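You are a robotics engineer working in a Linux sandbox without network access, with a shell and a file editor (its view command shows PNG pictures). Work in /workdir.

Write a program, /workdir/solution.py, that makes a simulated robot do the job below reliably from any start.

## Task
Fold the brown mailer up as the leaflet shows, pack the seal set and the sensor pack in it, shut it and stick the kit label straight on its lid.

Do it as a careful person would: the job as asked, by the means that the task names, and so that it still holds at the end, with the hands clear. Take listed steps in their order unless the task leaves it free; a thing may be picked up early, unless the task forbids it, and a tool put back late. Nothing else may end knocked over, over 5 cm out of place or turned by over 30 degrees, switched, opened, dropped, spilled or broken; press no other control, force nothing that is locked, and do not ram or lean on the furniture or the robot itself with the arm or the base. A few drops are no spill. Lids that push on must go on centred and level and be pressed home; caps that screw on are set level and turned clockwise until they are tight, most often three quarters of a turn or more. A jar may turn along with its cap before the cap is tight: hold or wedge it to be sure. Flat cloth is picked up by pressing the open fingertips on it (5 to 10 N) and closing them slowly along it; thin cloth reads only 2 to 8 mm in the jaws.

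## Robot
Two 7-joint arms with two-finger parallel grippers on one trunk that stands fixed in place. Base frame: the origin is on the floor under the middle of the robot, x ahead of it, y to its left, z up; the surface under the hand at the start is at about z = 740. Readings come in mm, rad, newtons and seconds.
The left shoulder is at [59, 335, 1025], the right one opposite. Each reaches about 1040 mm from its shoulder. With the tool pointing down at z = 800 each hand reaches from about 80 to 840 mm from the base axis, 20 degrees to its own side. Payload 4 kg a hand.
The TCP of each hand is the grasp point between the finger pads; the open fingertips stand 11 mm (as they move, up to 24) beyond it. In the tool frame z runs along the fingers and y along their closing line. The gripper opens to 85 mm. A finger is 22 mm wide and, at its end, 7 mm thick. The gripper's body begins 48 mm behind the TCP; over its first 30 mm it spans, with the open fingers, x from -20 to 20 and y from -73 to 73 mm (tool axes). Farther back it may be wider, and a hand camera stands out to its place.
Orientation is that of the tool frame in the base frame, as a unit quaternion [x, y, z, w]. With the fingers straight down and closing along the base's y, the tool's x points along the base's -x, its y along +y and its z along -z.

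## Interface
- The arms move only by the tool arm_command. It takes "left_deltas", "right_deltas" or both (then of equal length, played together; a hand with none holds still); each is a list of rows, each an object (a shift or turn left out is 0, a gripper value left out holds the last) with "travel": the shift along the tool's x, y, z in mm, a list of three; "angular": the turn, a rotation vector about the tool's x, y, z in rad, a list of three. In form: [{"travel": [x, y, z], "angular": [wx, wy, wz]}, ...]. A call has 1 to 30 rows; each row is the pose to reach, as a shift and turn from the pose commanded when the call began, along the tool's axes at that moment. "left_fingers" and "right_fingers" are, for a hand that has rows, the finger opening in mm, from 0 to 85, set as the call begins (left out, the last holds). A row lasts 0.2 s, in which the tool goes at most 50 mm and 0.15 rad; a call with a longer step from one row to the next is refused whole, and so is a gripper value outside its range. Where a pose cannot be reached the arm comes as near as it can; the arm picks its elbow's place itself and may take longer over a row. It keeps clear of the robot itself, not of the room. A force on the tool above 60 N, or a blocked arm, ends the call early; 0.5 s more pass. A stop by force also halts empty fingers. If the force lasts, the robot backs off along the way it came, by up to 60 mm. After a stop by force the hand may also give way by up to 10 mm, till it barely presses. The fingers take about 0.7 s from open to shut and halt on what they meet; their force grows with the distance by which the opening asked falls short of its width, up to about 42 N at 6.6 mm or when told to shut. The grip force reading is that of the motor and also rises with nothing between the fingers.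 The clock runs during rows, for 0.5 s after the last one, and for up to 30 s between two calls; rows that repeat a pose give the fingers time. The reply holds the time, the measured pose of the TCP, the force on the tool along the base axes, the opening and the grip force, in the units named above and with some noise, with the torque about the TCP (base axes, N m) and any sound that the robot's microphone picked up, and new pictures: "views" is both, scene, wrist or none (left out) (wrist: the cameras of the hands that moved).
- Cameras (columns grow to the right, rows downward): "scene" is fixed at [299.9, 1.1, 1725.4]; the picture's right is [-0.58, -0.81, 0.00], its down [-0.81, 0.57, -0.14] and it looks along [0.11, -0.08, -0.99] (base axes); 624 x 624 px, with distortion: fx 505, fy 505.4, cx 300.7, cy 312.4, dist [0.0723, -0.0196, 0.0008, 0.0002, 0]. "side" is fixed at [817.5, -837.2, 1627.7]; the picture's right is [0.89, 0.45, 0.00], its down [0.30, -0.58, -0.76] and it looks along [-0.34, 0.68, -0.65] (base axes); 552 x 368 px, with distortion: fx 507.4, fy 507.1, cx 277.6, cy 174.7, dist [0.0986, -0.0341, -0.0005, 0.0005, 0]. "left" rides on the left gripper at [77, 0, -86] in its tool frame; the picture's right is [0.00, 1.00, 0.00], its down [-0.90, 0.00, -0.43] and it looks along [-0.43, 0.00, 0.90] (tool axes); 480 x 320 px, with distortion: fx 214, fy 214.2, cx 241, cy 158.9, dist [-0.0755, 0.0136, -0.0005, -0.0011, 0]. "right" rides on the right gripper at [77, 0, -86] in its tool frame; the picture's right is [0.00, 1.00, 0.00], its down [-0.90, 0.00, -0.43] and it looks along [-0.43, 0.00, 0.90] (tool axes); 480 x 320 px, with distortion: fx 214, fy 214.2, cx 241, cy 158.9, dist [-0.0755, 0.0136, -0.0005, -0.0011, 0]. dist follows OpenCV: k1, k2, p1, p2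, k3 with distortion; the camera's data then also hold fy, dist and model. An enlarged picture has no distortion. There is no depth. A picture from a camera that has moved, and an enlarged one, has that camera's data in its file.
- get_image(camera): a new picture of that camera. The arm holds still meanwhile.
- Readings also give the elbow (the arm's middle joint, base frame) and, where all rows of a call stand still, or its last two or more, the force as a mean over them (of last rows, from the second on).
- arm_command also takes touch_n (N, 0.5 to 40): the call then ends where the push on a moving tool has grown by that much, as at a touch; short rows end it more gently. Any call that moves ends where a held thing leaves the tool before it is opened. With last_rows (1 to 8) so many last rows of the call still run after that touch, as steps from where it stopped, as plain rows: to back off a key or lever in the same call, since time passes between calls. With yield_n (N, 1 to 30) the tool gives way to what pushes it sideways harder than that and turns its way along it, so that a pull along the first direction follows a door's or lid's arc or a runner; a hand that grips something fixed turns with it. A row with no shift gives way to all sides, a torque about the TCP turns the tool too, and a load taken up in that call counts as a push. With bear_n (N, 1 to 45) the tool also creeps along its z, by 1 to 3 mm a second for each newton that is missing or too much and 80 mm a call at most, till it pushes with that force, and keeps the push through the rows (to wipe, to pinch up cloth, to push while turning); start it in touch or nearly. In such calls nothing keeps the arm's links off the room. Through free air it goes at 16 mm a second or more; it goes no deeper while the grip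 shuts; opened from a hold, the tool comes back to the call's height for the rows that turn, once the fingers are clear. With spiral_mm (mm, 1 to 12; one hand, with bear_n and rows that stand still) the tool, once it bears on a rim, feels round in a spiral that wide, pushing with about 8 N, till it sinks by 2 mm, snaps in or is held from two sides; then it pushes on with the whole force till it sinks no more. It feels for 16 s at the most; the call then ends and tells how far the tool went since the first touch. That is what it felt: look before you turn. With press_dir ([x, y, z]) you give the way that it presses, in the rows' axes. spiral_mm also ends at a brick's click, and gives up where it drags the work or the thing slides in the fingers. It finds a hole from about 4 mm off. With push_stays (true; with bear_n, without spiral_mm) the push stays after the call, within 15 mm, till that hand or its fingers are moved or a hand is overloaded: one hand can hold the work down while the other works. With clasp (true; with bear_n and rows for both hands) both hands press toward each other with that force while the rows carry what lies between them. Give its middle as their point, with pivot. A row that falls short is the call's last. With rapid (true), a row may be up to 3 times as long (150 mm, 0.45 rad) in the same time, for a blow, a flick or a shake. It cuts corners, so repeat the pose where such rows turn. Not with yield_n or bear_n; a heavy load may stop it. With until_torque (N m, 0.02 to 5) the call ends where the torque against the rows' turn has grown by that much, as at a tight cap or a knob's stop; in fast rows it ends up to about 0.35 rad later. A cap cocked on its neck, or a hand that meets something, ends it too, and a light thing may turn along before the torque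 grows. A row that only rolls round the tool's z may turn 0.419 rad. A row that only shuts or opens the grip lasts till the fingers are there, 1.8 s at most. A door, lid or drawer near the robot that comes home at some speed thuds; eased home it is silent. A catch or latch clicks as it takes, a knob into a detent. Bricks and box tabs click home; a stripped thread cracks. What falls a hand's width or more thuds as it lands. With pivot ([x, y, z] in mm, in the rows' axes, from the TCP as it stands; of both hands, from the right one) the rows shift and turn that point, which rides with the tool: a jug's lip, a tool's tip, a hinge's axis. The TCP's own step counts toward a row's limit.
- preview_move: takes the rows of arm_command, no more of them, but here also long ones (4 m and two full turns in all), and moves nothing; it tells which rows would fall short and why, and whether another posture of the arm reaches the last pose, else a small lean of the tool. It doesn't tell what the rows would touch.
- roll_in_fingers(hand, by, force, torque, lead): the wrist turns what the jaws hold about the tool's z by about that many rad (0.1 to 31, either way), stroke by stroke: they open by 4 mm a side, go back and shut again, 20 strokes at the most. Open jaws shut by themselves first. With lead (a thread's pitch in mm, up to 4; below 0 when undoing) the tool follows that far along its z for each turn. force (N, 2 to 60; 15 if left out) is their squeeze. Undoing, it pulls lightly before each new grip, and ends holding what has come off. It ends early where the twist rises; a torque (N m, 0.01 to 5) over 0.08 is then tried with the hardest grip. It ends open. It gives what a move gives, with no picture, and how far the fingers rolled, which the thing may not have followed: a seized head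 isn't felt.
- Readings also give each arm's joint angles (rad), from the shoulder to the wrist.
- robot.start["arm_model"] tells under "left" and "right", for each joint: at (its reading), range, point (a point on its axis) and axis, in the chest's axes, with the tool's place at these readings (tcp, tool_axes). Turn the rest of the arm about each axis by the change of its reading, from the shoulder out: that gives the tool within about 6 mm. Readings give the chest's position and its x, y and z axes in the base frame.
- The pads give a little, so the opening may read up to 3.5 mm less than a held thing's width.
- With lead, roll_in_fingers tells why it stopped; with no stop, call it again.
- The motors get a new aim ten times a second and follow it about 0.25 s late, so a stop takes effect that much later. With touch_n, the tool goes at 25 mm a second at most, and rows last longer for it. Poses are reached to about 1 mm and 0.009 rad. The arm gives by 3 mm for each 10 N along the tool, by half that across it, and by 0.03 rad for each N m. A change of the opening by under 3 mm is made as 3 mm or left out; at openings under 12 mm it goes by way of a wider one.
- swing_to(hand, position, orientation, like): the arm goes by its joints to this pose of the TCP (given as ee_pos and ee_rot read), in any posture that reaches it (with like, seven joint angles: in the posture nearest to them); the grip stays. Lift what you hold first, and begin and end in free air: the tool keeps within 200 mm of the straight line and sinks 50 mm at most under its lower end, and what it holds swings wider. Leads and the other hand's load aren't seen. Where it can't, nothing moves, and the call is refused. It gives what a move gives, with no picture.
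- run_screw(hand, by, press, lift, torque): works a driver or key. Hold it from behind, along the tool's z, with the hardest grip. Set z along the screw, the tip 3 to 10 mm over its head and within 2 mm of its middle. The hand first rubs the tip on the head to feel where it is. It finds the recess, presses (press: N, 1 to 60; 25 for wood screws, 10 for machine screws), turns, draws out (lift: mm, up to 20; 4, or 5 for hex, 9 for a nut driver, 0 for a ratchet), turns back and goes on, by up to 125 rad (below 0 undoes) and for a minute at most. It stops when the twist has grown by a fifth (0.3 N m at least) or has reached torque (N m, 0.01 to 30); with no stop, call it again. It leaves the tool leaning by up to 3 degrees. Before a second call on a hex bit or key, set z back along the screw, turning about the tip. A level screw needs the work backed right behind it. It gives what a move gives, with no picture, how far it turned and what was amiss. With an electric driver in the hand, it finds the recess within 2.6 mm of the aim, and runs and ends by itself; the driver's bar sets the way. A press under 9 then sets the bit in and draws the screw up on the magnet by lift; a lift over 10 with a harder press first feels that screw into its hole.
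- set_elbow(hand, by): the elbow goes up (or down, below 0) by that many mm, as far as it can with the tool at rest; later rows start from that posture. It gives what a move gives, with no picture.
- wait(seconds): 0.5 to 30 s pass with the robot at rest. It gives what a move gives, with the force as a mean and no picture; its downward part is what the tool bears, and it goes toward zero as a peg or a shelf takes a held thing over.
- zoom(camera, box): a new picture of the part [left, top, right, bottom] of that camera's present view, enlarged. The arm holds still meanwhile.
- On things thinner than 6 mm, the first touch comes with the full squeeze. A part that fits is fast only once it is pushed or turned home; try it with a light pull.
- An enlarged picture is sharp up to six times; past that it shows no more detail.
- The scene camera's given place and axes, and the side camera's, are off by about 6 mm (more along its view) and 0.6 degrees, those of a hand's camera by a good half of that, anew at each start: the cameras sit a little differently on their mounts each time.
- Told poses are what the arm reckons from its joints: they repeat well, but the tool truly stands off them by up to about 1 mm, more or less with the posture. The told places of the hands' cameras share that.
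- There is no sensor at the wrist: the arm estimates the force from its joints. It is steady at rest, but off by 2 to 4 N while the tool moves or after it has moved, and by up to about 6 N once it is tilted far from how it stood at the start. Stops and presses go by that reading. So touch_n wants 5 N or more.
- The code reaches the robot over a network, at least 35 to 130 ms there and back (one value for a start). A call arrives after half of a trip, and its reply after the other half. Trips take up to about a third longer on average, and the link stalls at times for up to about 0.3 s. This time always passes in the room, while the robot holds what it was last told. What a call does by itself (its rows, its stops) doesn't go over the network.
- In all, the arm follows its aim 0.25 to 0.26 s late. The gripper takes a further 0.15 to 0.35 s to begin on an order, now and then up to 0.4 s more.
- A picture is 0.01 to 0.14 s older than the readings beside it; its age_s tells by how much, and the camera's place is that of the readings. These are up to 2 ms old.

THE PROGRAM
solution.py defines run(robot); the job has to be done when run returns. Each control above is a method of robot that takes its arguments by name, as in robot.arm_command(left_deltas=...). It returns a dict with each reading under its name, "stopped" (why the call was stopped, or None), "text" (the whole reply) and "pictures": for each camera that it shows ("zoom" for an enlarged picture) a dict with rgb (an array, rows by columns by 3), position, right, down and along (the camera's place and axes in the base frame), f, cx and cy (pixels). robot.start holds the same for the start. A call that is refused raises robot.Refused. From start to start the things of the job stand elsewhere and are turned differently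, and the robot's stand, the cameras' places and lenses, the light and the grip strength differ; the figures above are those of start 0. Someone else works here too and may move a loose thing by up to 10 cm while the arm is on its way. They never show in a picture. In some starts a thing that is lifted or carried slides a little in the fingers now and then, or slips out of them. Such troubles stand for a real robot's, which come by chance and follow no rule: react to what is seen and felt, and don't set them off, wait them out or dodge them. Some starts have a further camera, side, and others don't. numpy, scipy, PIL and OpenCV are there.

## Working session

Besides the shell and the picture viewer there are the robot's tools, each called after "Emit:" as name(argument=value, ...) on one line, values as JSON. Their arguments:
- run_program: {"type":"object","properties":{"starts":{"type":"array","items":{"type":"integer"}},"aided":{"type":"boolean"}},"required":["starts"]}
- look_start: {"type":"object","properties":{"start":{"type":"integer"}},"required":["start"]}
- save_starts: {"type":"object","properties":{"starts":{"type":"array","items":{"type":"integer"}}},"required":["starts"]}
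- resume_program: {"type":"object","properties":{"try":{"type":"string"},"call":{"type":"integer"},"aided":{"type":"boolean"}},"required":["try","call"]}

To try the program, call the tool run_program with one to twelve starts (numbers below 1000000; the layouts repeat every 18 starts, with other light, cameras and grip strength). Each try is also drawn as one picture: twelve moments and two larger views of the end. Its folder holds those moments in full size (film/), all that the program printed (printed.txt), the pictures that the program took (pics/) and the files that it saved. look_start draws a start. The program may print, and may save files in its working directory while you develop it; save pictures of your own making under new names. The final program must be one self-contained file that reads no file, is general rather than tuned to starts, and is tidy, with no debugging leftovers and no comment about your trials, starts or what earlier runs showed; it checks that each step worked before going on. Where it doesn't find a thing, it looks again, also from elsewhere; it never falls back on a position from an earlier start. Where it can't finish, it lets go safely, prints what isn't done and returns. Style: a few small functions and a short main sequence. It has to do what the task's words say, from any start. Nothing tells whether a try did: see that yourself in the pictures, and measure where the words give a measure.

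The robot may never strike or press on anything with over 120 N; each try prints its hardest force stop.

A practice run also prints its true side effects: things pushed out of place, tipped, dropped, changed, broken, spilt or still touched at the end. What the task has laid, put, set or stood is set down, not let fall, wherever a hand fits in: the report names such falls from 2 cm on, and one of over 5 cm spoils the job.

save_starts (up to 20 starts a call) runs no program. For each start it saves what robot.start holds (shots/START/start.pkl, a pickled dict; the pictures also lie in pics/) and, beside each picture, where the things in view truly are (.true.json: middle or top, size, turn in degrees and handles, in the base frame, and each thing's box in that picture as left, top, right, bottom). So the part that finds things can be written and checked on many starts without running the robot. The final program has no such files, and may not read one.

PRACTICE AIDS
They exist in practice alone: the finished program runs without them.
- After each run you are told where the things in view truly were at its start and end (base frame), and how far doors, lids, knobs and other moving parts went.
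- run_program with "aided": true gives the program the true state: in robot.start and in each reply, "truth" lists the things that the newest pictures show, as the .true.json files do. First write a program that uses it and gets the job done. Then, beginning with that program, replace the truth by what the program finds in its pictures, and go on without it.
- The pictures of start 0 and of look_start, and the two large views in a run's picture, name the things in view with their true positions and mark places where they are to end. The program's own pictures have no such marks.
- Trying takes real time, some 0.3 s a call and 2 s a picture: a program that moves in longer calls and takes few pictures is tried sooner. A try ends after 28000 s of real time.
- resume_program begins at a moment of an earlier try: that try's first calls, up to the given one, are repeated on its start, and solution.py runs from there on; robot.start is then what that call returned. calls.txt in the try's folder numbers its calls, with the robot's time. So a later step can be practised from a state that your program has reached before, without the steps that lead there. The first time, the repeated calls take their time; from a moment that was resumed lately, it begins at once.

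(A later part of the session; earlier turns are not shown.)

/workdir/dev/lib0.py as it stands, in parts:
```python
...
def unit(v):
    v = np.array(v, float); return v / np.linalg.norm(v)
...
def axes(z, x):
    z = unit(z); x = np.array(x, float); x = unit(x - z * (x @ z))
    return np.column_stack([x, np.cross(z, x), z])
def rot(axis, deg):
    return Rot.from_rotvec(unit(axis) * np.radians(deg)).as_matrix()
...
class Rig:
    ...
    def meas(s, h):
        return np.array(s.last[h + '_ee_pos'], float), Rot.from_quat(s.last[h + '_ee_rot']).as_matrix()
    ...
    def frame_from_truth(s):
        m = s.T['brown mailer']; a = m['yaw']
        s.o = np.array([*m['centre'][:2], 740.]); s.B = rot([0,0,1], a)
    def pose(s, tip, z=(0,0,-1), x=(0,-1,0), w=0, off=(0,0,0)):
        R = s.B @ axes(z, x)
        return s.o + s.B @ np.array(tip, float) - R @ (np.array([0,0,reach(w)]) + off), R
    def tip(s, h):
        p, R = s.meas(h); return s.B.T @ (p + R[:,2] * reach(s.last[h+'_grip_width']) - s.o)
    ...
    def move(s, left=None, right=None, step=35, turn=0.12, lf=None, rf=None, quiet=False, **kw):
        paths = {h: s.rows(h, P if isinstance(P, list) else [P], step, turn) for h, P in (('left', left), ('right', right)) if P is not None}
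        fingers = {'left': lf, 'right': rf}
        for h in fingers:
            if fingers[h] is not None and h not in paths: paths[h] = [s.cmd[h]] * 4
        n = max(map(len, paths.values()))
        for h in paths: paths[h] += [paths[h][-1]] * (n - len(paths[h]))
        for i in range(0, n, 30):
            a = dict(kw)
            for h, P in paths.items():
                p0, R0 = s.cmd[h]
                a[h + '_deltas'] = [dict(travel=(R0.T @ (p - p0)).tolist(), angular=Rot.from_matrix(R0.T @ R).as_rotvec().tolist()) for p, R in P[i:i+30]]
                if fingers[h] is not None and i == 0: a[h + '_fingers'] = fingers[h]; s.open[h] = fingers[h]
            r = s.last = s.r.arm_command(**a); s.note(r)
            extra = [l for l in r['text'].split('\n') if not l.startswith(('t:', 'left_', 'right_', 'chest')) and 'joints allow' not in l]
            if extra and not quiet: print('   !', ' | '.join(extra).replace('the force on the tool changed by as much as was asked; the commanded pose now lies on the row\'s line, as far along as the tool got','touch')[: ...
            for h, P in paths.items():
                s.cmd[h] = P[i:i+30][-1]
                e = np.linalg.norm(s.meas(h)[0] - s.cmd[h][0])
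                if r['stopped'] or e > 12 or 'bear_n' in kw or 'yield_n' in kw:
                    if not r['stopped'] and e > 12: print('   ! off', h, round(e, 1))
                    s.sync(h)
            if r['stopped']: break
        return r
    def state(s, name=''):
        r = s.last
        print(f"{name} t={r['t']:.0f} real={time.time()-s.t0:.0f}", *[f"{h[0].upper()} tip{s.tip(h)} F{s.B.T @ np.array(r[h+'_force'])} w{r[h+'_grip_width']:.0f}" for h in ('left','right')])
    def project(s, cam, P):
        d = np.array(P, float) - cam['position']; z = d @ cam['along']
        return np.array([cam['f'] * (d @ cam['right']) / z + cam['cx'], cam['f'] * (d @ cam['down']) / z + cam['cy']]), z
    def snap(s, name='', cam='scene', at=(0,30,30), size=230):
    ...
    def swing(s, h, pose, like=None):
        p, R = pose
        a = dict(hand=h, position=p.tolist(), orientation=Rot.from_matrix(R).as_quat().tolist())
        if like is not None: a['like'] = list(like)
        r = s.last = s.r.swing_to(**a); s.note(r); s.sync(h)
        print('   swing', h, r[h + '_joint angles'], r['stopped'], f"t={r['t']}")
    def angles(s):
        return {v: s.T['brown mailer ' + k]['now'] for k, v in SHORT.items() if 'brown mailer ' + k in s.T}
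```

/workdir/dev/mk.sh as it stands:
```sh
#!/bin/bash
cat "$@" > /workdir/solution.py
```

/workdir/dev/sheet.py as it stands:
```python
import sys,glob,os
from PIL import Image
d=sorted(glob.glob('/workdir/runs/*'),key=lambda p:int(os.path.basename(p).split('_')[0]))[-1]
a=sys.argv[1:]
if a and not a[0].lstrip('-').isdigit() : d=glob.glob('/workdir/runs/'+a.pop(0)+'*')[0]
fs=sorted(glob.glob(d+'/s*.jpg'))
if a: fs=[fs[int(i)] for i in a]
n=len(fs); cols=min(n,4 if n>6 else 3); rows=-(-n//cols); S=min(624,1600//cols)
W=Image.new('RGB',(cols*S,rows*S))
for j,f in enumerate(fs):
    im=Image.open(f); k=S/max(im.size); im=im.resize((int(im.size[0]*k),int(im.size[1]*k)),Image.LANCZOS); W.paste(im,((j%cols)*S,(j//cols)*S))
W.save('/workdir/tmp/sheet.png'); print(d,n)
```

```bash
cd /workdir
cat > tmp/top.py <<'E'
import pickle,numpy as np,cv2
def proj(c,P):
    d=P-c['position']; z=d@c['along']; x=(d@c['right'])/z; y=(d@c['down'])/z
    k1,k2,p1,p2,k3=c['dist']; r2=x*x+y*y; s=1+k1*r2+k2*r2*r2
    return c['f']*(x*s+2*p1*x*y+p2*(r2+2*x*x))+c['cx'], c['fy']*(y*s+p1*(r2+2*y*y)+2*p2*x*y)+c['cy']
ims=[]
for i in range(18):
    c=pickle.load(open(f'shots/{i}/start.pkl','rb'))['pictures']['scene']
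    Y,X=np.meshgrid(np.arange(600,-600,-3.),np.arange(950,150,-3.))
    x,y=proj(c,np.dstack([X,Y,X*0+740]))
    r=cv2.remap(c['rgb'][...,::-1].copy(),x.astype('f4'),y.astype('f4'),cv2.INTER_LINEAR)
    for xx in (300,500,700): cv2.line(r,(0,(950-xx)//3),(400,(950-xx)//3),(0,255,255),1)
    for yy in (-300,0,300): cv2.line(r,((600-yy)//3,0),((600-yy)//3,300),(0,255,255),1)
    cv2.putText(r,str(i),(3,20),0,.7,(0,0,255),2); ims.append(r)
ims+= [ims[0]*0]*2
cv2.imwrite('tmp/top.png',np.vstack([np.hstack(ims[k*4:k*4+4]) for k in range(5)]))
E
python3 tmp/top.py
```

```text
(no output)
```

View /workdir/tmp/top.png

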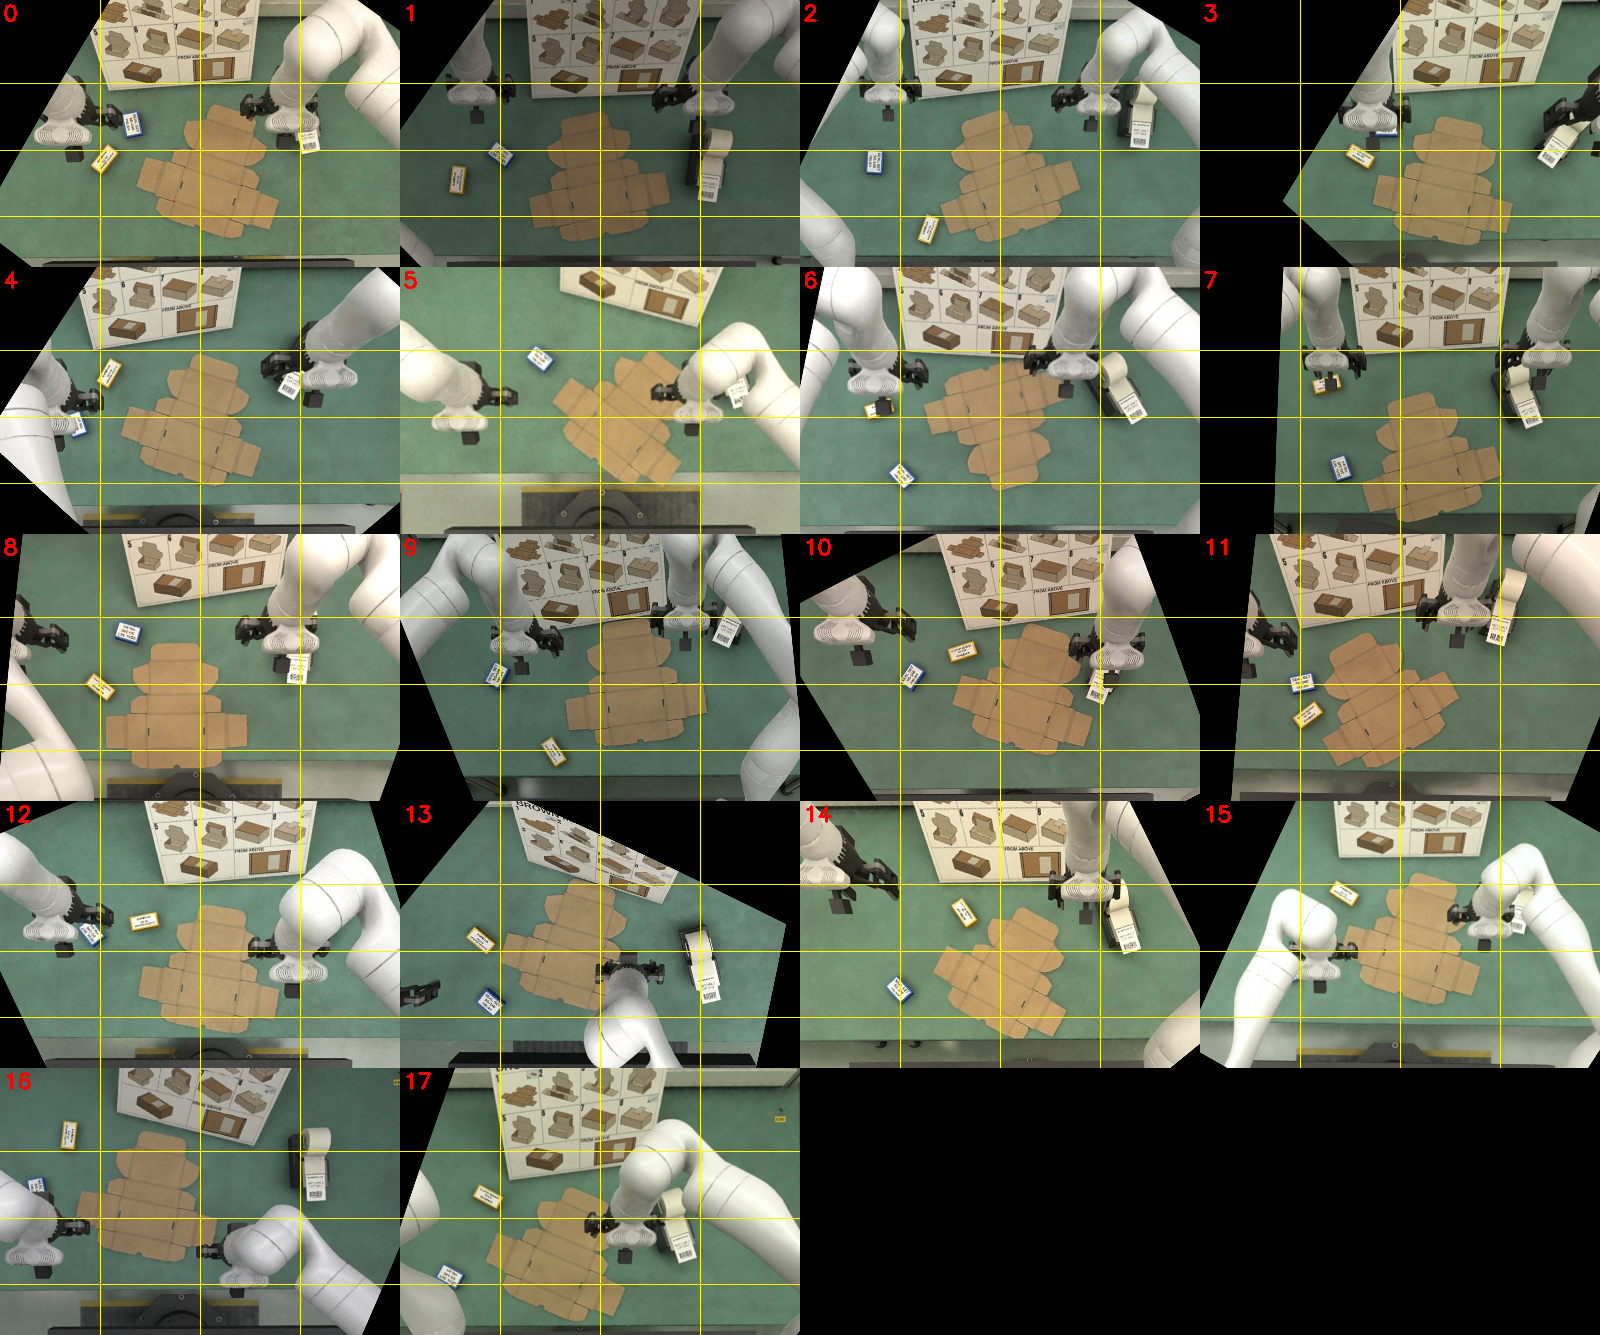

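```bash
cd /workdir/dev; cat > e5.py <<'E'
def run(robot):
    g = Rig(robot); g.frame_from_truth()
    zl = axes([0.45,-0.3,-1],[0,1,0])[:,2]
    L = lambda z: g.pose([22, 8, z], z=zl, x=[-0.3,1,0], off=(11,0,0))
    def Rp(v, z, lean=0):
        zz = rot([1,0,0], lean) @ [0,0,-1]
        return g.pose([28, v, z], z=zz, x=[0,-1,0], off=(-11,0,0))
    g.move(lf=0, rf=0); g.swing('left', L(200), [0,0.5,0,2,0,0.7,-1.5]); g.swing('right', Rp(-120,200), [0,0.5,0,2,0,0.7,1.5])
    g.move(left=L(12), right=Rp(-120, 8))
    g.move(left=L(-11), right=Rp(-115, 0.5), step=3); g.state('hold')
    g.move(right=Rp(-115, -3), step=1, touch_n=5); g.state('table')
    z0 = g.tip('right')[2] + 0.3
    for over in (8, 14):
        g.move(right=[Rp(-115, 20), Rp(-115, z0)])
        g.move(right=Rp(-107.6 + over, z0), step=2); g.state(f'edge {over}')
        for dz in (1.5, 3, 5, 8, 12, 18):
            g.move(right=Rp(-107.6 + over + 56 - np.sqrt(56**2 - dz**2), z0 + dz), step=1); g.state(f'dz {dz}')
            g.snap(f'{dz}', 'side', at=(28,-100,0), size=70)
            if dz >= 5 and g.angles()['F'] < 2: break
        else: return
        g.move(right=Rp(-115, 20)); g.frame_from_truth()
E
./mk.sh lib0.py e5.py
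```

```text
(no output)
```

Emit:
run_program(starts=[15], aided=true)

```text
start 15: the program ran to its end; ended at 35 s after 25 calls; force stops 0; side effects: sk box is still touched; picture: runs/009_start15/film.png
truly, at the start (base frame, mm): brown mailer middle [472.0, -23.0, 741.0], turned -107.0 degrees; seal set middle [433.0, 320.0, 748.0], turned -65.0 degrees; brown mailer inside top [476.0, -24.0, 743.0], turned -107.0 degrees; sensor pack middle [667.0, 178.0, 748.0], turned 58.0 degrees; kit label middle [580.0, -322.0, 815.0], turned -102.0 degrees; brown mailer right back ear middle [517.0, -148.0, 741.0], turned to 0.0 degrees (shut 90.0, open 0.0); brown mailer right lid wing middle [597.0, -161.0, 741.0], turned to 0.0 degrees (shut 90.0, open 0.0); brown mailer right outer wall middle [439.0, -135.0, 741.0], turned to -0.0 degrees (shut 90.0, open 0.0); brown mailer right wall top middle [430.0, -165.0, 741.0], turned to -0.0 degrees (shut 90.0, open 0.0); brown mailer right inner wall middle [421.0, -195.0, 741.0], turned to -0.0 degrees (shut 90.0, open 0.0); brown mailer back wall middle [549.0, -45.0, 741.0], turned to -0.0 degrees (shut 90.0, open 0.0); brown mailer lid middle [624.0, -68.0, 741.0], turned to -0.0 degrees (shut 90.0, open 0.0); brown mailer right front ear middle [367.0, -103.0, 741.0], turned to -0.0 degrees (shut 90.0, open 0.0); label dispenser middle [663.0, -340.0, 797.0], turned -102.0 degrees; brown mailer tuck flap middle [696.0, -89.0, 741.0], turned to -0.0 degrees (shut 90.0, open 0.0); brown mailer front wall middle [396.0, 0.0, 741.0], turned to 0.0 degrees (shut 90.0, open 0.0)
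truly, at the end (base frame, mm): brown mailer middle [494.0, -29.0, 741.0], turned -106.0 degrees; seal set middle [433.0, 320.0, 748.0], turned -65.0 degrees; brown mailer inside top [498.0, -30.0, 743.0], turned -106.0 degrees; sensor pack middle [667.0, 178.0, 748.0], turned 58.0 degrees; kit label middle [580.0, -322.0, 815.0], turned -102.0 degrees; brown mailer front wall middle [417.0, -8.0, 742.0], turned to 1.1 degrees (shut 90.0, open 0.0); brown mailer back wall middle [571.0, -51.0, 741.0], turned to -0.0 degrees (shut 90.0, open 0.0); brown mailer right outer wall middle [463.0, -142.0, 742.0], turned to 0.0 degrees (shut 90.0, open 0.0); brown mailer right front ear middle [389.0, -112.0, 742.0], turned to 0.0 degrees (shut 90.0, open 0.0); brown mailer left outer wall middle [525.0, 84.0, 741.0], turned to 0.0 degrees (shut 90.0, open 0.0); brown mailer right back ear middle [541.0, -154.0, 742.0], turned to 0.0 degrees (shut 90.0, open 0.0); brown mailer left front ear middle [447.0, 95.0, 742.0], turned to 0.0 degrees (shut 90.0, open 0.0); brown mailer right wall top middle [454.0, -173.0, 742.0], turned to -0.0 degrees (shut 90.0, open 0.0); brown mailer left back ear middle [598.0, 53.0, 742.0], turned to 0.0 degrees (shut 90.0, open 0.0); brown mailer left wall top middle [534.0, 114.0, 742.0], turned to 0.0 degrees (shut 90.0, open 0.0); brown mailer right inner wall middle [446.0, -202.0, 742.0], turned to -0.0 degrees (shut 90.0, open 0.0)
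truly, parts that move: brown mailer right back ear turns from 90 (shut) to 0 (open) degrees: 0 at the start, 0 to 0 on the way, 0 at the end; brown mailer right lid wing turns from 90 (shut) to 0 (open) degrees: 0 at the start, 0 to 0 on the way, 0 at the end; brown mailer right outer wall turns from 90 (shut) to 0 (open) degrees: -0 at the start, -0 to -0 on the way, 0 at the end; brown mailer right wall top turns from 90 (shut) to 0 (open) degrees: -0 at the start, -0 to -0 on the way, -0 at the end; brown mailer right inner wall turns from 90 (shut) to 0 (open) degrees: -0 at the start, -0 to -0 on the way, -0 at the end; brown mailer back wall turns from 90 (shut) to 0 (open) degrees: -0 at the start, -0 to -0 on the way, -0 at the end; brown mailer lid turns from 90 (shut) to 0 (open) degrees: -0 at the start, -0 to -0 on the way, 0 at the end; brown mailer right front ear turns from 90 (shut) to 0 (open) degrees: -0 at the start, -0 to -0 on the way, 0 at the end
   swing left [0.22, 0.843, -0.586, 1.079, -0.059, 1.431, -0.581] None t=12.2
   swing right [0.532, 0.393, -0.44, 1.686, 0.182, 1.107, 1.822] None t=15.0
   ! off left 13.2
hold t=19 real=8 L tip[24.2 -1.9  6. ] F[-4.3 -7.3 24.2] w0 R tip[  28.3 -126.1    0.7] F[-0.8  0.5  1. ] w0
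   ! stopped in row 4 (right hand): touch
table t=20 real=9 L tip[24.1 -1.8  7. ] F[-0.4 -2.   3.5] w0 R tip[  28.2 -125.5   -0. ] F[-0.8  0.8  1.3] w0
edge 8 t=23 real=12 L tip[24.  -1.   7.2] F[ 0.2 -0.2  2.9] w0 R tip[  27.4 -111.1    0.2] F[ 1.3 -2.4  1.9] w0
dz 1.5 t=24 real=13 L tip[24.  -1.   7.1] F[ 0.1 -0.2  3.1] w0 R tip[  27.7 -110.8    0.7] F[ 0.8 -0.6 -0.5] w0
  [1.5] base[-0.4  8.2  1. ] yaw-106.0 tilt0 F=1
dz 3 t=25 real=15 L tip[24.1 -0.9  7.1] F[ 0.2 -0.   3. ] w0 R tip[  27.9 -110.9    2.9] F[ 1.  -1.8 -0.2] w0
  [3] base[-0.4  8.2  1. ] yaw-106.0 tilt0 F=1
dz 5 t=27 real=16 L tip[24.1 -1.   7.1] F[ 0.2 -0.3  3.1] w0 R tip[  27.4 -110.3    4.5] F[ 0.9  1.1 -0.3] w0
  [5] base[-0.4  8.2  1. ] yaw-106.0 tilt0 F=1
edge 14 t=31 real=21 L tip[24.3 -9.8  7.1] F[0.6 0.6 3.2] w0 R tip[  27.8 -106.4   -0. ] F[ 1.1 -4.5  1.6] w0
dz 1.5 t=32 real=22 L tip[24.3 -9.9  7.1] F[0.6 0.3 3.2] w0 R tip[  28.5 -105.3    0.6] F[ 0.7 -3.1 -0.3] w0
  [1.5] base[ 0.3 13.6  1. ] yaw-105.0 tilt0 F=0
dz 3 t=33 real=23 L tip[24.2 -9.9  7. ] F[ 0.4 -0.2  3.6] w0 R tip[  27.2 -104.6    3. ] F[ 1.9 -0.5 -0.1] w0
  [3] base[-0.  14.6  1. ] yaw-106.0 tilt0 F=1
dz 5 t=34 real=25 L tip[24.1 -9.9  7. ] F[ 0.3 -0.2  3.6] w0 R tip[  28.4 -104.5    5.3] F[1.6 0.7 0.2] w0
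  [5] base[-0.  14.6  1. ] yaw-106.0 tilt0 F=1
```

```bash
cd /workdir/dev; python3 - <<'E'
s=open('lib0.py').read()
s=s.replace("if r['stopped'] or e > 12 or 'bear_n'","if r['stopped'] or 'out of reach' in r['text'] or 'bear_n'")
s+='''    def hold(s, h, n):
        R = s.cmd[h][1]
        s.move(**{h: [s.cmd[h]] * 8}, bear_n=n, push_stays=True, press_dir=(R.T @ [0,0,-1]).tolist())
'''
open('lib0.py','w').write(s)
s=open('e5.py').read()
s=s.replace("""    g.move(left=L(-11), right=Rp(-115, 0.5), step=3); g.state('hold')
""","""    g.move(left=L(3.5), right=Rp(-115, 1.5), step=3)
""").replace("    for over in","    g.hold('left', 30); g.state('hold')\n    for over in")
open('e5.py','w').write(s)
E
./mk.sh lib0.py e5.py
```

```text
(no output)
```

Emit:
run_program(starts=[15], aided=true)

```text
start 15: the program ran to its end; ended at 45 s after 36 calls; force stops 0; side effects: sk box is still touched; picture: runs/010_start15/film.png
truly, at the start (base frame, mm): brown mailer middle [472.0, -23.0, 741.0], turned -107.0 degrees; seal set middle [433.0, 320.0, 748.0], turned -65.0 degrees; brown mailer inside top [476.0, -24.0, 743.0], turned -107.0 degrees; sensor pack middle [667.0, 178.0, 748.0], turned 58.0 degrees; kit label middle [580.0, -322.0, 815.0], turned -102.0 degrees; brown mailer right back ear middle [517.0, -148.0, 741.0], turned to 0.0 degrees (shut 90.0, open 0.0); brown mailer right lid wing middle [597.0, -161.0, 741.0], turned to 0.0 degrees (shut 90.0, open 0.0); brown mailer right outer wall middle [439.0, -135.0, 741.0], turned to -0.0 degrees (shut 90.0, open 0.0); brown mailer right wall top middle [430.0, -165.0, 741.0], turned to -0.0 degrees (shut 90.0, open 0.0); brown mailer right inner wall middle [421.0, -195.0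, 741.0], turned to -0.0 degrees (shut 90.0, open 0.0); brown mailer back wall middle [549.0, -45.0, 741.0], turned to -0.0 degrees (shut 90.0, open 0.0); brown mailer lid middle [624.0, -68.0, 741.0], turned to -0.0 degrees (shut 90.0, open 0.0); brown mailer right front ear middle [367.0, -103.0, 741.0], turned to -0.0 degrees (shut 90.0, open 0.0); label dispenser middle [663.0, -340.0, 797.0], turned -102.0 degrees; brown mailer tuck flap middle [696.0, -89.0, 741.0], turned to -0.0 degrees (shut 90.0, open 0.0); brown mailer front wall middle [396.0, 0.0, 741.0], turned to 0.0 degrees (shut 90.0, open 0.0)
truly, at the end (base frame, mm): brown mailer middle [480.0, -26.0, 741.0], turned -106.0 degrees; seal set middle [433.0, 320.0, 748.0], turned -65.0 degrees; brown mailer inside top [484.0, -27.0, 743.0], turned -106.0 degrees; sensor pack middle [667.0, 178.0, 748.0], turned 58.0 degrees; kit label middle [580.0, -322.0, 815.0], turned -102.0 degrees; brown mailer front wall middle [404.0, -4.0, 742.0], turned to 0.0 degrees (shut 90.0, open 0.0); brown mailer back wall middle [557.0, -48.0, 742.0], turned to 0.1 degrees (shut 90.0, open 0.0); brown mailer right front ear middle [375.0, -107.0, 742.0], turned to 0.0 degrees (shut 90.0, open 0.0); brown mailer right outer wall middle [448.0, -138.0, 742.0], turned to 0.8 degrees (shut 90.0, open 0.0); brown mailer right back ear middle [526.0, -151.0, 742.0], turned to 0.0 degrees (shut 90.0, open 0.0); brown mailer left outer wall middle [513.0, 86.0, 742.0], turned to 0.0 degrees (shut 90.0, open 0.0); brown mailer right wall top middle [439.0, -169.0, 742.0], turned to -0.0 degrees (shut 90.0, open 0.0); brown mailer left back ear middle [586.0, 55.0, 742.0], turned to 0.0 degrees (shut 90.0, open 0.0); brown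 mailer left front ear middle [435.0, 99.0, 742.0], turned to 0.1 degrees (shut 90.0, open 0.0); brown mailer lid middle [633.0, -70.0, 742.0], turned to -0.1 degrees (shut 90.0, open 0.0); brown mailer left wall top middle [522.0, 117.0, 742.0], turned to 0.0 degrees (shut 90.0, open 0.0)
truly, parts that move: brown mailer right back ear turns from 90 (shut) to 0 (open) degrees: 0 at the start, 0 to 0 on the way, 0 at the end; brown mailer right lid wing turns from 90 (shut) to 0 (open) degrees: 0 at the start, 0 to 0 on the way, 0 at the end; brown mailer right outer wall turns from 90 (shut) to 0 (open) degrees: -0 at the start, -0 to 0.8 on the way, 0.8 at the end; brown mailer right wall top turns from 90 (shut) to 0 (open) degrees: -0 at the start, -0 to -0 on the way, -0 at the end; brown mailer right inner wall turns from 90 (shut) to 0 (open) degrees: -0 at the start, -0 to -0 on the way, -0 at the end; brown mailer back wall turns from 90 (shut) to 0 (open) degrees: -0 at the start, -0 to 0.1 on the way, 0.1 at the end; brown mailer lid turns from 90 (shut) to 0 (open) degrees: -0 at the start, -0.1 to -0 on the way, -0.1 at the end; brown mailer right front ear turns from 90 (shut) to 0 (open) degrees: -0 at the start, -0 to -0 on the way, 0 at the end
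   swing left [0.22, 0.843, -0.586, 1.079, -0.059, 1.431, -0.581] None t=12.2
   swing right [0.536, 0.387, -0.438, 1.693, 0.185, 1.098, 1.819] None t=15.0
   ! stopped in row 5 (right hand): touch
table t=20 real=11 L tip[23.6 -2.3  7.5] F[ 0.1 -0.5  0.9] w0 R tip[  29.5 -126.2    0.2] F[-1.1  0.5  1. ] w0
hold t=22 real=13 L tip[23.7 -2.3  5.9] F[-5.  -9.4 29.3] w0 R tip[  29.5 -126.5    0.3] F[-1.1  0.4  0.7] w0
edge 8 t=25 real=16 L tip[24.3  0.9  6. ] F[-4.8 -6.3 29.4] w0 R tip[  28.3 -116.1    0.5] F[ 1.4 -7.  -0.2] w0
dz 1.5 t=26 real=18 L tip[24.4  1.1  6. ] F[-4.6 -6.2 29.9] w0 R tip[  28.4 -115.8    0.7] F[ 1.1 -6.8 -1.6] w0
  [1.5] base[0.1 3.2 1. ] yaw-106.0 tilt0 F=0
dz 3 t=27 real=20 L tip[24.4  1.3  6. ] F[-4.5 -6.  29.8] w0 R tip[  28.2 -115.8    1.7] F[ 1.  -7.  -1.6] w0
  [3] base[0.1 3.2 1. ] yaw-106.0 tilt0 F=1
dz 5 t=28 real=22 L tip[24.5  1.4  6. ] F[-4.4 -5.8 29.7] w0 R tip[  28.4 -115.5    3.6] F[ 1.  -6.3 -2.1] w0
  [5] base[0.1 3.2 1. ] yaw-106.0 tilt0 F=3
dz 8 t=30 real=24 L tip[24.6  1.5  6. ] F[-4.3 -5.7 29.7] w0 R tip[  28.4 -114.9    6.7] F[ 0.9 -5.1 -2.8] w0
  [8] base[0.1 3.2 1. ] yaw-106.0 tilt0 F=6
dz 12 t=31 real=27 L tip[24.6  1.4  6.1] F[-4.2 -5.7 29.8] w0 R tip[  27.4 -109.9   11.9] F[ 0.2  1.2 -0.4] w0
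  [12] base[0.1 3.2 1. ] yaw-106.0 tilt0 F=0
edge 14 t=36 real=32 L tip[24.5  1.8  5.9] F[-3.3  0.2 28.8] w0 R tip[  28.2 -114.7    0.1] F[  3.6 -12.6   2.9] w0
dz 1.5 t=37 real=34 L tip[24.6  2.2  5.8] F[-3.2  0.5 29.2] w0 R tip[  28.2 -114.4    0.1] F[  3.8 -12.4   1.2] w0
  [1.5] base[0.5 5.4 1. ] yaw-106.0 tilt0 F=0 rO=1
dz 3 t=38 real=36 L tip[24.6  2.4  5.8] F[-3.1  1.  29. ] w0 R tip[  28.3 -114.1    1.9] F[  3.6 -12.2  -0.6] w0
  [3] base[0.5 5.4 1. ] yaw-106.0 tilt0 F=2 rO=1
dz 5 t=39 real=38 L tip[24.7  2.4  5.8] F[-2.6  1.5 28.8] w0 R tip[  28.5 -113.9    3. ] F[  3.3 -12.2  -0.5] w0
  [5] base[0.5 5.4 1. ] yaw-106.0 tilt0 F=3 rO=1
dz 8 t=40 real=41 L tip[24.7  2.5  5.8] F[-2.7  1.6 28.8] w0 R tip[  28.4 -113.5    6.1] F[  3.4 -11.7  -1.3] w0
  [8] base[0.5 5.4 1. ] yaw-106.0 tilt0 F=6 rO=1
dz 12 t=42 real=44 L tip[24.8  2.7  5.8] F[-2.6  1.9 28.7] w0 R tip[  28.3 -112.9    9.9] F[  3.9 -11.5  -1.3] w0
  [12] base[0.5 5.4 1. ] yaw-106.0 tilt0 F=10 rO=1
dz 18 t=44 real=47 L tip[24.7  2.8  5.8] F[-2.7  1.6 28.9] w0 R tip[  27.1 -102.7   18. ] F[ 1.6  1.1 -1.7] w0
  [18] base[0.5 5.4 1. ] yaw-106.0 tilt0 F=0 rO=1
```

```bash
cd /workdir/dev; python3 sheet.py 5 9 10
```

```text
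/workdir/runs/010_start15 3
```

View /workdir/tmp/sheet.png

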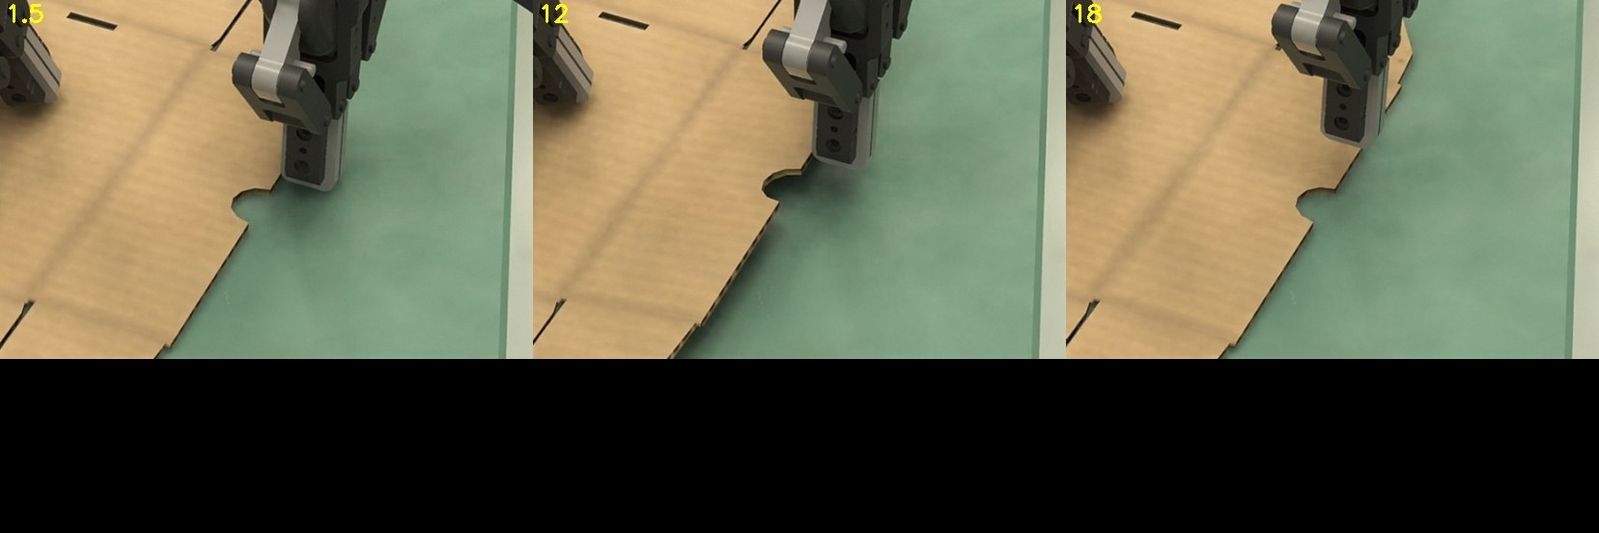

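```bash
cd /workdir/dev; cat > e6.py <<'E'
def run(robot):
    g = Rig(robot); g.frame_from_truth()
    zl = axes([0.55,-0.25,-1],[0,1,0])[:,2]
    L = lambda z: g.pose([22, 20, z], z=zl, x=[-0.3,1,0], off=(11,0,0))
    W = 30
    def Rp(v, z, lean):   # inner tip edge of the outer finger
        zz = rot([1,0,0], lean) @ [0,0,-1]
        return g.pose([32, v, z], z=zz, x=[1,0,0], w=W, off=(0, W/2, 0))
    g.move(lf=0, rf=W); g.swing('left', L(200), [0,0.5,0,2,0,0.7,-1.5]); g.swing('right', Rp(-120,200,10), [0,0.5,0,2,0,0.7,-1.5])
    g.move(left=L(12), right=Rp(-120, 12, 10))
    g.move(left=L(3.5), step=3)
    g.hold('left', 30); g.state('hold')
    for over, lean in ((8, 8), (8, 14), (12, 8), (12, 14), (12, 20)):
        z0 = 7 * np.sin(np.radians(lean))
        g.move(right=[Rp(-115, 20, lean), Rp(-115, z0 + 3, lean)])
        g.move(right=Rp(-115, z0 - 0.7, lean), step=1); g.state('table')
        g.move(right=Rp(-107.6 + over, z0 - 0.7, lean), step=2); g.state(f'edge {over} {lean}')
        arc = lambda d: Rp(-51.5 - 56 * np.cos(np.radians(d)) + over, z0 - 0.7 + 56 * np.sin(np.radians(d)), lean)
        g.move(right=[arc(d) for d in range(3, 19, 3)]); g.state('18')
        g.snap(f'{over} {lean}', 'side', at=(28,-100,0), size=70)
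        if g.angles()['F'] > 12:
            g.move(right=[arc(d) for d in range(21, 40, 3)]); g.state('39')
            g.snap(f'{over} {lean}', 'side', at=(28,-100,0), size=70)
            break
        g.move(right=Rp(-115, 20, lean)); g.frame_from_truth()
E
./mk.sh lib0.py e6.py
```

```text
(no output)
```

Emit:
run_program(starts=[15], aided=true)

```text
start 15: the program ran to its end; ended at 49 s after 20 calls; force stops 0; side effects: sk box is still touched; picture: runs/011_start15/film.png
truly, at the start (base frame, mm): brown mailer middle [472.0, -23.0, 741.0], turned -107.0 degrees; seal set middle [433.0, 320.0, 748.0], turned -65.0 degrees; brown mailer inside top [476.0, -24.0, 743.0], turned -107.0 degrees; sensor pack middle [667.0, 178.0, 748.0], turned 58.0 degrees; kit label middle [580.0, -322.0, 815.0], turned -102.0 degrees; brown mailer right back ear middle [517.0, -148.0, 741.0], turned to 0.0 degrees (shut 90.0, open 0.0); brown mailer right lid wing middle [597.0, -161.0, 741.0], turned to 0.0 degrees (shut 90.0, open 0.0); brown mailer right outer wall middle [439.0, -135.0, 741.0], turned to -0.0 degrees (shut 90.0, open 0.0); brown mailer right wall top middle [430.0, -165.0, 741.0], turned to -0.0 degrees (shut 90.0, open 0.0); brown mailer right inner wall middle [421.0, -195.0, 741.0], turned to -0.0 degrees (shut 90.0, open 0.0); brown mailer back wall middle [549.0, -45.0, 741.0], turned to -0.0 degrees (shut 90.0, open 0.0); brown mailer lid middle [624.0, -68.0, 741.0], turned to -0.0 degrees (shut 90.0, open 0.0); brown mailer right front ear middle [367.0, -103.0, 741.0], turned to -0.0 degrees (shut 90.0, open 0.0); label dispenser middle [663.0, -340.0, 797.0], turned -102.0 degrees; brown mailer tuck flap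 middle [696.0, -89.0, 741.0], turned to -0.0 degrees (shut 90.0, open 0.0); brown mailer front wall middle [396.0, 0.0, 741.0], turned to 0.0 degrees (shut 90.0, open 0.0)
truly, at the end (base frame, mm): brown mailer middle [477.0, -26.0, 741.0], turned -106.0 degrees; seal set middle [433.0, 320.0, 748.0], turned -65.0 degrees; brown mailer inside top [481.0, -27.0, 743.0], turned -106.0 degrees; sensor pack middle [667.0, 178.0, 748.0], turned 58.0 degrees; kit label middle [580.0, -322.0, 815.0], turned -102.0 degrees; brown mailer front wall middle [400.0, -4.0, 742.0], turned to 1.9 degrees (shut 90.0, open 0.0); brown mailer back wall middle [554.0, -48.0, 742.0], turned to 0.1 degrees (shut 90.0, open 0.0); brown mailer right front ear middle [372.0, -107.0, 742.0], turned to 0.0 degrees (shut 90.0, open 0.0); brown mailer right outer wall middle [445.0, -138.0, 742.0], turned to 0.3 degrees (shut 90.0, open 0.0); brown mailer right back ear middle [523.0, -151.0, 742.0], turned to 0.0 degrees (shut 90.0, open 0.0); brown mailer left outer wall middle [509.0, 87.0, 741.0], turned to 0.0 degrees (shut 90.0, open 0.0); brown mailer right wall top middle [436.0, -169.0, 742.0], turned to -0.0 degrees (shut 90.0, open 0.0); brown mailer left back ear middle [582.0, 56.0, 742.0], turned to 0.0 degrees (shut 90.0, open 0.0); brown mailer lid middle [629.0, -69.0, 742.0], turned to -0.0 degrees (shut 90.0, open 0.0); brown mailer left front ear middle [431.0, 99.0, 742.0], turned to 0.0 degrees (shut 90.0, open 0.0); brown mailer left wall top middle [518.0, 117.0, 742.0], turned to -0.0 degrees (shut 90.0, open 0.0)
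truly, parts that move: brown mailer right back ear turns from 90 (shut) to 0 (open) degrees: 0 at the start, 0 to 0 on the way, 0 at the end; brown mailer right lid wing turns from 90 (shut) to 0 (open) degrees: 0 at the start, 0 to 0 on the way, 0 at the end; brown mailer right outer wall turns from 90 (shut) to 0 (open) degrees: -0 at the start, -0 to 0.3 on the way, 0.3 at the end; brown mailer right wall top turns from 90 (shut) to 0 (open) degrees: -0 at the start, -0 to -0 on the way, -0 at the end; brown mailer right inner wall turns from 90 (shut) to 0 (open) degrees: -0 at the start, -0 to -0 on the way, -0 at the end; brown mailer back wall turns from 90 (shut) to 0 (open) degrees: -0 at the start, -0 to 0.1 on the way, 0.1 at the end; brown mailer lid turns from 90 (shut) to 0 (open) degrees: -0 at the start, -0 to -0 on the way, -0 at the end; brown mailer right front ear turns from 90 (shut) to 0 (open) degrees: -0 at the start, -0 to -0 on the way, 0 at the end
   swing left [0.073, 0.895, -0.843, 1.136, 0.086, 1.33, -0.625] None t=12.3
   swing right [1.197, 0.328, 0.372, 1.766, 0.051, 0.998, -2.74] None t=28.2
hold t=34 real=19 L tip[24.   8.4  5.9] F[-6.  -9.5 30.7] w0 R tip[  31.1 -105.5   14.9] F[0.1 0.3 0.3] w30
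table t=36 real=21 L tip[24.1  8.6  5.9] F[-5.6 -9.  29.2] w0 R tip[  30.9 -100.4    2.7] F[1.3 0.7 2.2] w30
edge 8 8 t=38 real=24 L tip[24.6 11.   5.9] F[-3.3 -4.3 28.7] w0 R tip[ 31.3 -89.4   2.8] F[ 1.6 -6.6  2.7] w31
18 t=40 real=25 L tip[24.8 11.8  5.8] F[-3.6 -4.1 29.5] w0 R tip[ 30.8 -82.3  19.3] F[ 0.5  1.2 -0.6] w30
  [8 8] base[1.  3.5 1. ] yaw-106.0 tilt0 F=0
table t=43 real=30 L tip[24.   7.9  5.8] F[-3.5 -3.8 29.4] w0 R tip[  31.1 -100.4    4.7] F[1.7 0.9 0.8] w30
edge 8 14 t=45 real=32 L tip[24.5  8.7  5.9] F[-2.7 -2.  27.8] w0 R tip[ 30.9 -91.4   4.5] F[ 2.2 -9.2  0.5] w31
18 t=47 real=34 L tip[24.7  9.7  5.8] F[-2.7 -1.5 29.3] w0 R tip[ 31.8 -88.2  19.5] F[ 0.2 -6.7 -4.6] w31
  [8 14] base[0.4 2.2 1. ] yaw-106.0 tilt0 F=15
39 t=49 real=36 L tip[24.7  9.8  5.8] F[-2.6 -1.5 29.4] w0 R tip[ 30.7 -72.8  40.6] F[ 1.   0.1 -1.1] w30
  [8 14] base[0.4 2.2 1. ] yaw-106.0 tilt0 F=2
```

```bash
cd /workdir/dev; cat > e7.py <<'E'
def silhouette(g, name):
    p, R = g.meas('right')
    c = g.r.get_image(camera='scene')['pictures']['scene']; q, z = g.project(c, p - 70 * R[:,2]); k = 150 * c['f'] / z
    c = g.r.zoom(camera='scene', box=[int(q[0]-k), int(q[1]-k), int(q[0]+k), int(q[1]+k)])['pictures']['zoom']
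    side = R[:,0] if abs(R[2,0]) < 0.7 else R[:,1]
    a, b = np.meshgrid(np.arange(-130, 130, 0.5), np.arange(-230, 40, 0.5))
    P = p + a[...,None] * side + b[...,None] * R[:,2] - c['position']; zz = P @ c['along']
    im = cv2.remap(c['rgb'], (c['f'] * (P @ c['right']) / zz + c['cx']).astype('f4'), (c['f'] * (P @ c['down']) / zz + c['cy']).astype('f4'), cv2.INTER_LINEAR)
    im = (255 * (im / 255.) ** 0.6).astype('u1')
    for x in range(-100, 101, 50): cv2.line(im, (2*(x+130), 0), (2*(x+130), 540), (255,0,0), 1)
    for y in range(-200, 1, 50): cv2.line(im, (0, 2*(y+230)), (520, 2*(y+230)), (255,0,0), 1)
    Image.fromarray(im).save(f's{g.n:02d}.jpg', quality=90); g.n += 1
def run(robot):
    g = Rig(robot); g.frame_from_truth()
    cam = robot.start['pictures']['scene']['position']
    p = np.array([450, 0, 1050.]); d = unit(p - cam); z = unit(np.array([0,1,0]) - d * d[1])
    g.move(left=(g.cmd['left'][0] + [0,200,0], g.cmd['left'][1]))
    g.swing('right', (p, axes(z, -d))); silhouette(g, 'open'); g.move(lf=0, rf=0); silhouette(g, 'shut')
    g.swing('right', (p, axes(z, [1,0,0]))); silhouette(g, 'side')
    zl = axes([0.55,-0.25,-1],[0,1,0])[:,2]
    L = lambda z: g.pose([22, 20, z], z=zl, x=[-0.3,1,0], off=(11,0,0))
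    W = 30
    def Rp(v, z, lean):   # inner tip edge of the outer finger
        zz = rot([1,0,0], lean) @ [0,0,-1]
        return g.pose([32, v, z], z=zz, x=[1,0,0], w=W, off=(0, W/2, 0))
    g.move(lf=0, rf=W); g.swing('right', Rp(-120,200,10), [0,0.5,0,2,0,0.7,-1.5]); g.swing('left', L(200), [0,0.5,0,2,0,0.7,-1.5])
    g.move(left=L(12), right=Rp(-120, 12, 10))
    g.move(left=L(3.5), step=3)
    g.hold('left', 30); g.state('hold')
    for over, lean in ((16, 14), (20, 14)):
        z0 = 7 * np.sin(np.radians(lean))
        g.move(right=[Rp(-115, 20, lean), Rp(-115, z0 + 3, lean)])
        g.move(right=Rp(-115, z0 - 1, lean), step=1); g.state('table')
        g.move(right=Rp(-107.6 + over, z0 - 1, lean), step=2); g.state(f'edge {over} {lean}')
        arc = lambda d: Rp(-51.5 - (56 - over) * np.cos(np.radians(d)), z0 - 1 + (56 - over) * np.sin(np.radians(d)), lean)
        for a0, a1 in ((0, 20), (20, 32), (32, 44), (44, 56)):
            g.move(right=[arc(d) for d in range(a0 + 4, a1 + 1, 4)]); g.state(f'{a1}')
            g.snap(f'{over} {lean}', 'side', at=(28,-100,0), size=70)
            if g.angles()['F'] < a1 - 20: break
        else:
            g.move(right=Rp(-130, 45, lean)); g.snap('free', 'side', at=(28,-100,0), size=70); return
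        g.move(right=Rp(-115, 30, lean)); g.frame_from_truth()
E
./mk.sh lib0.py e7.py
```

```text
(no output)
```

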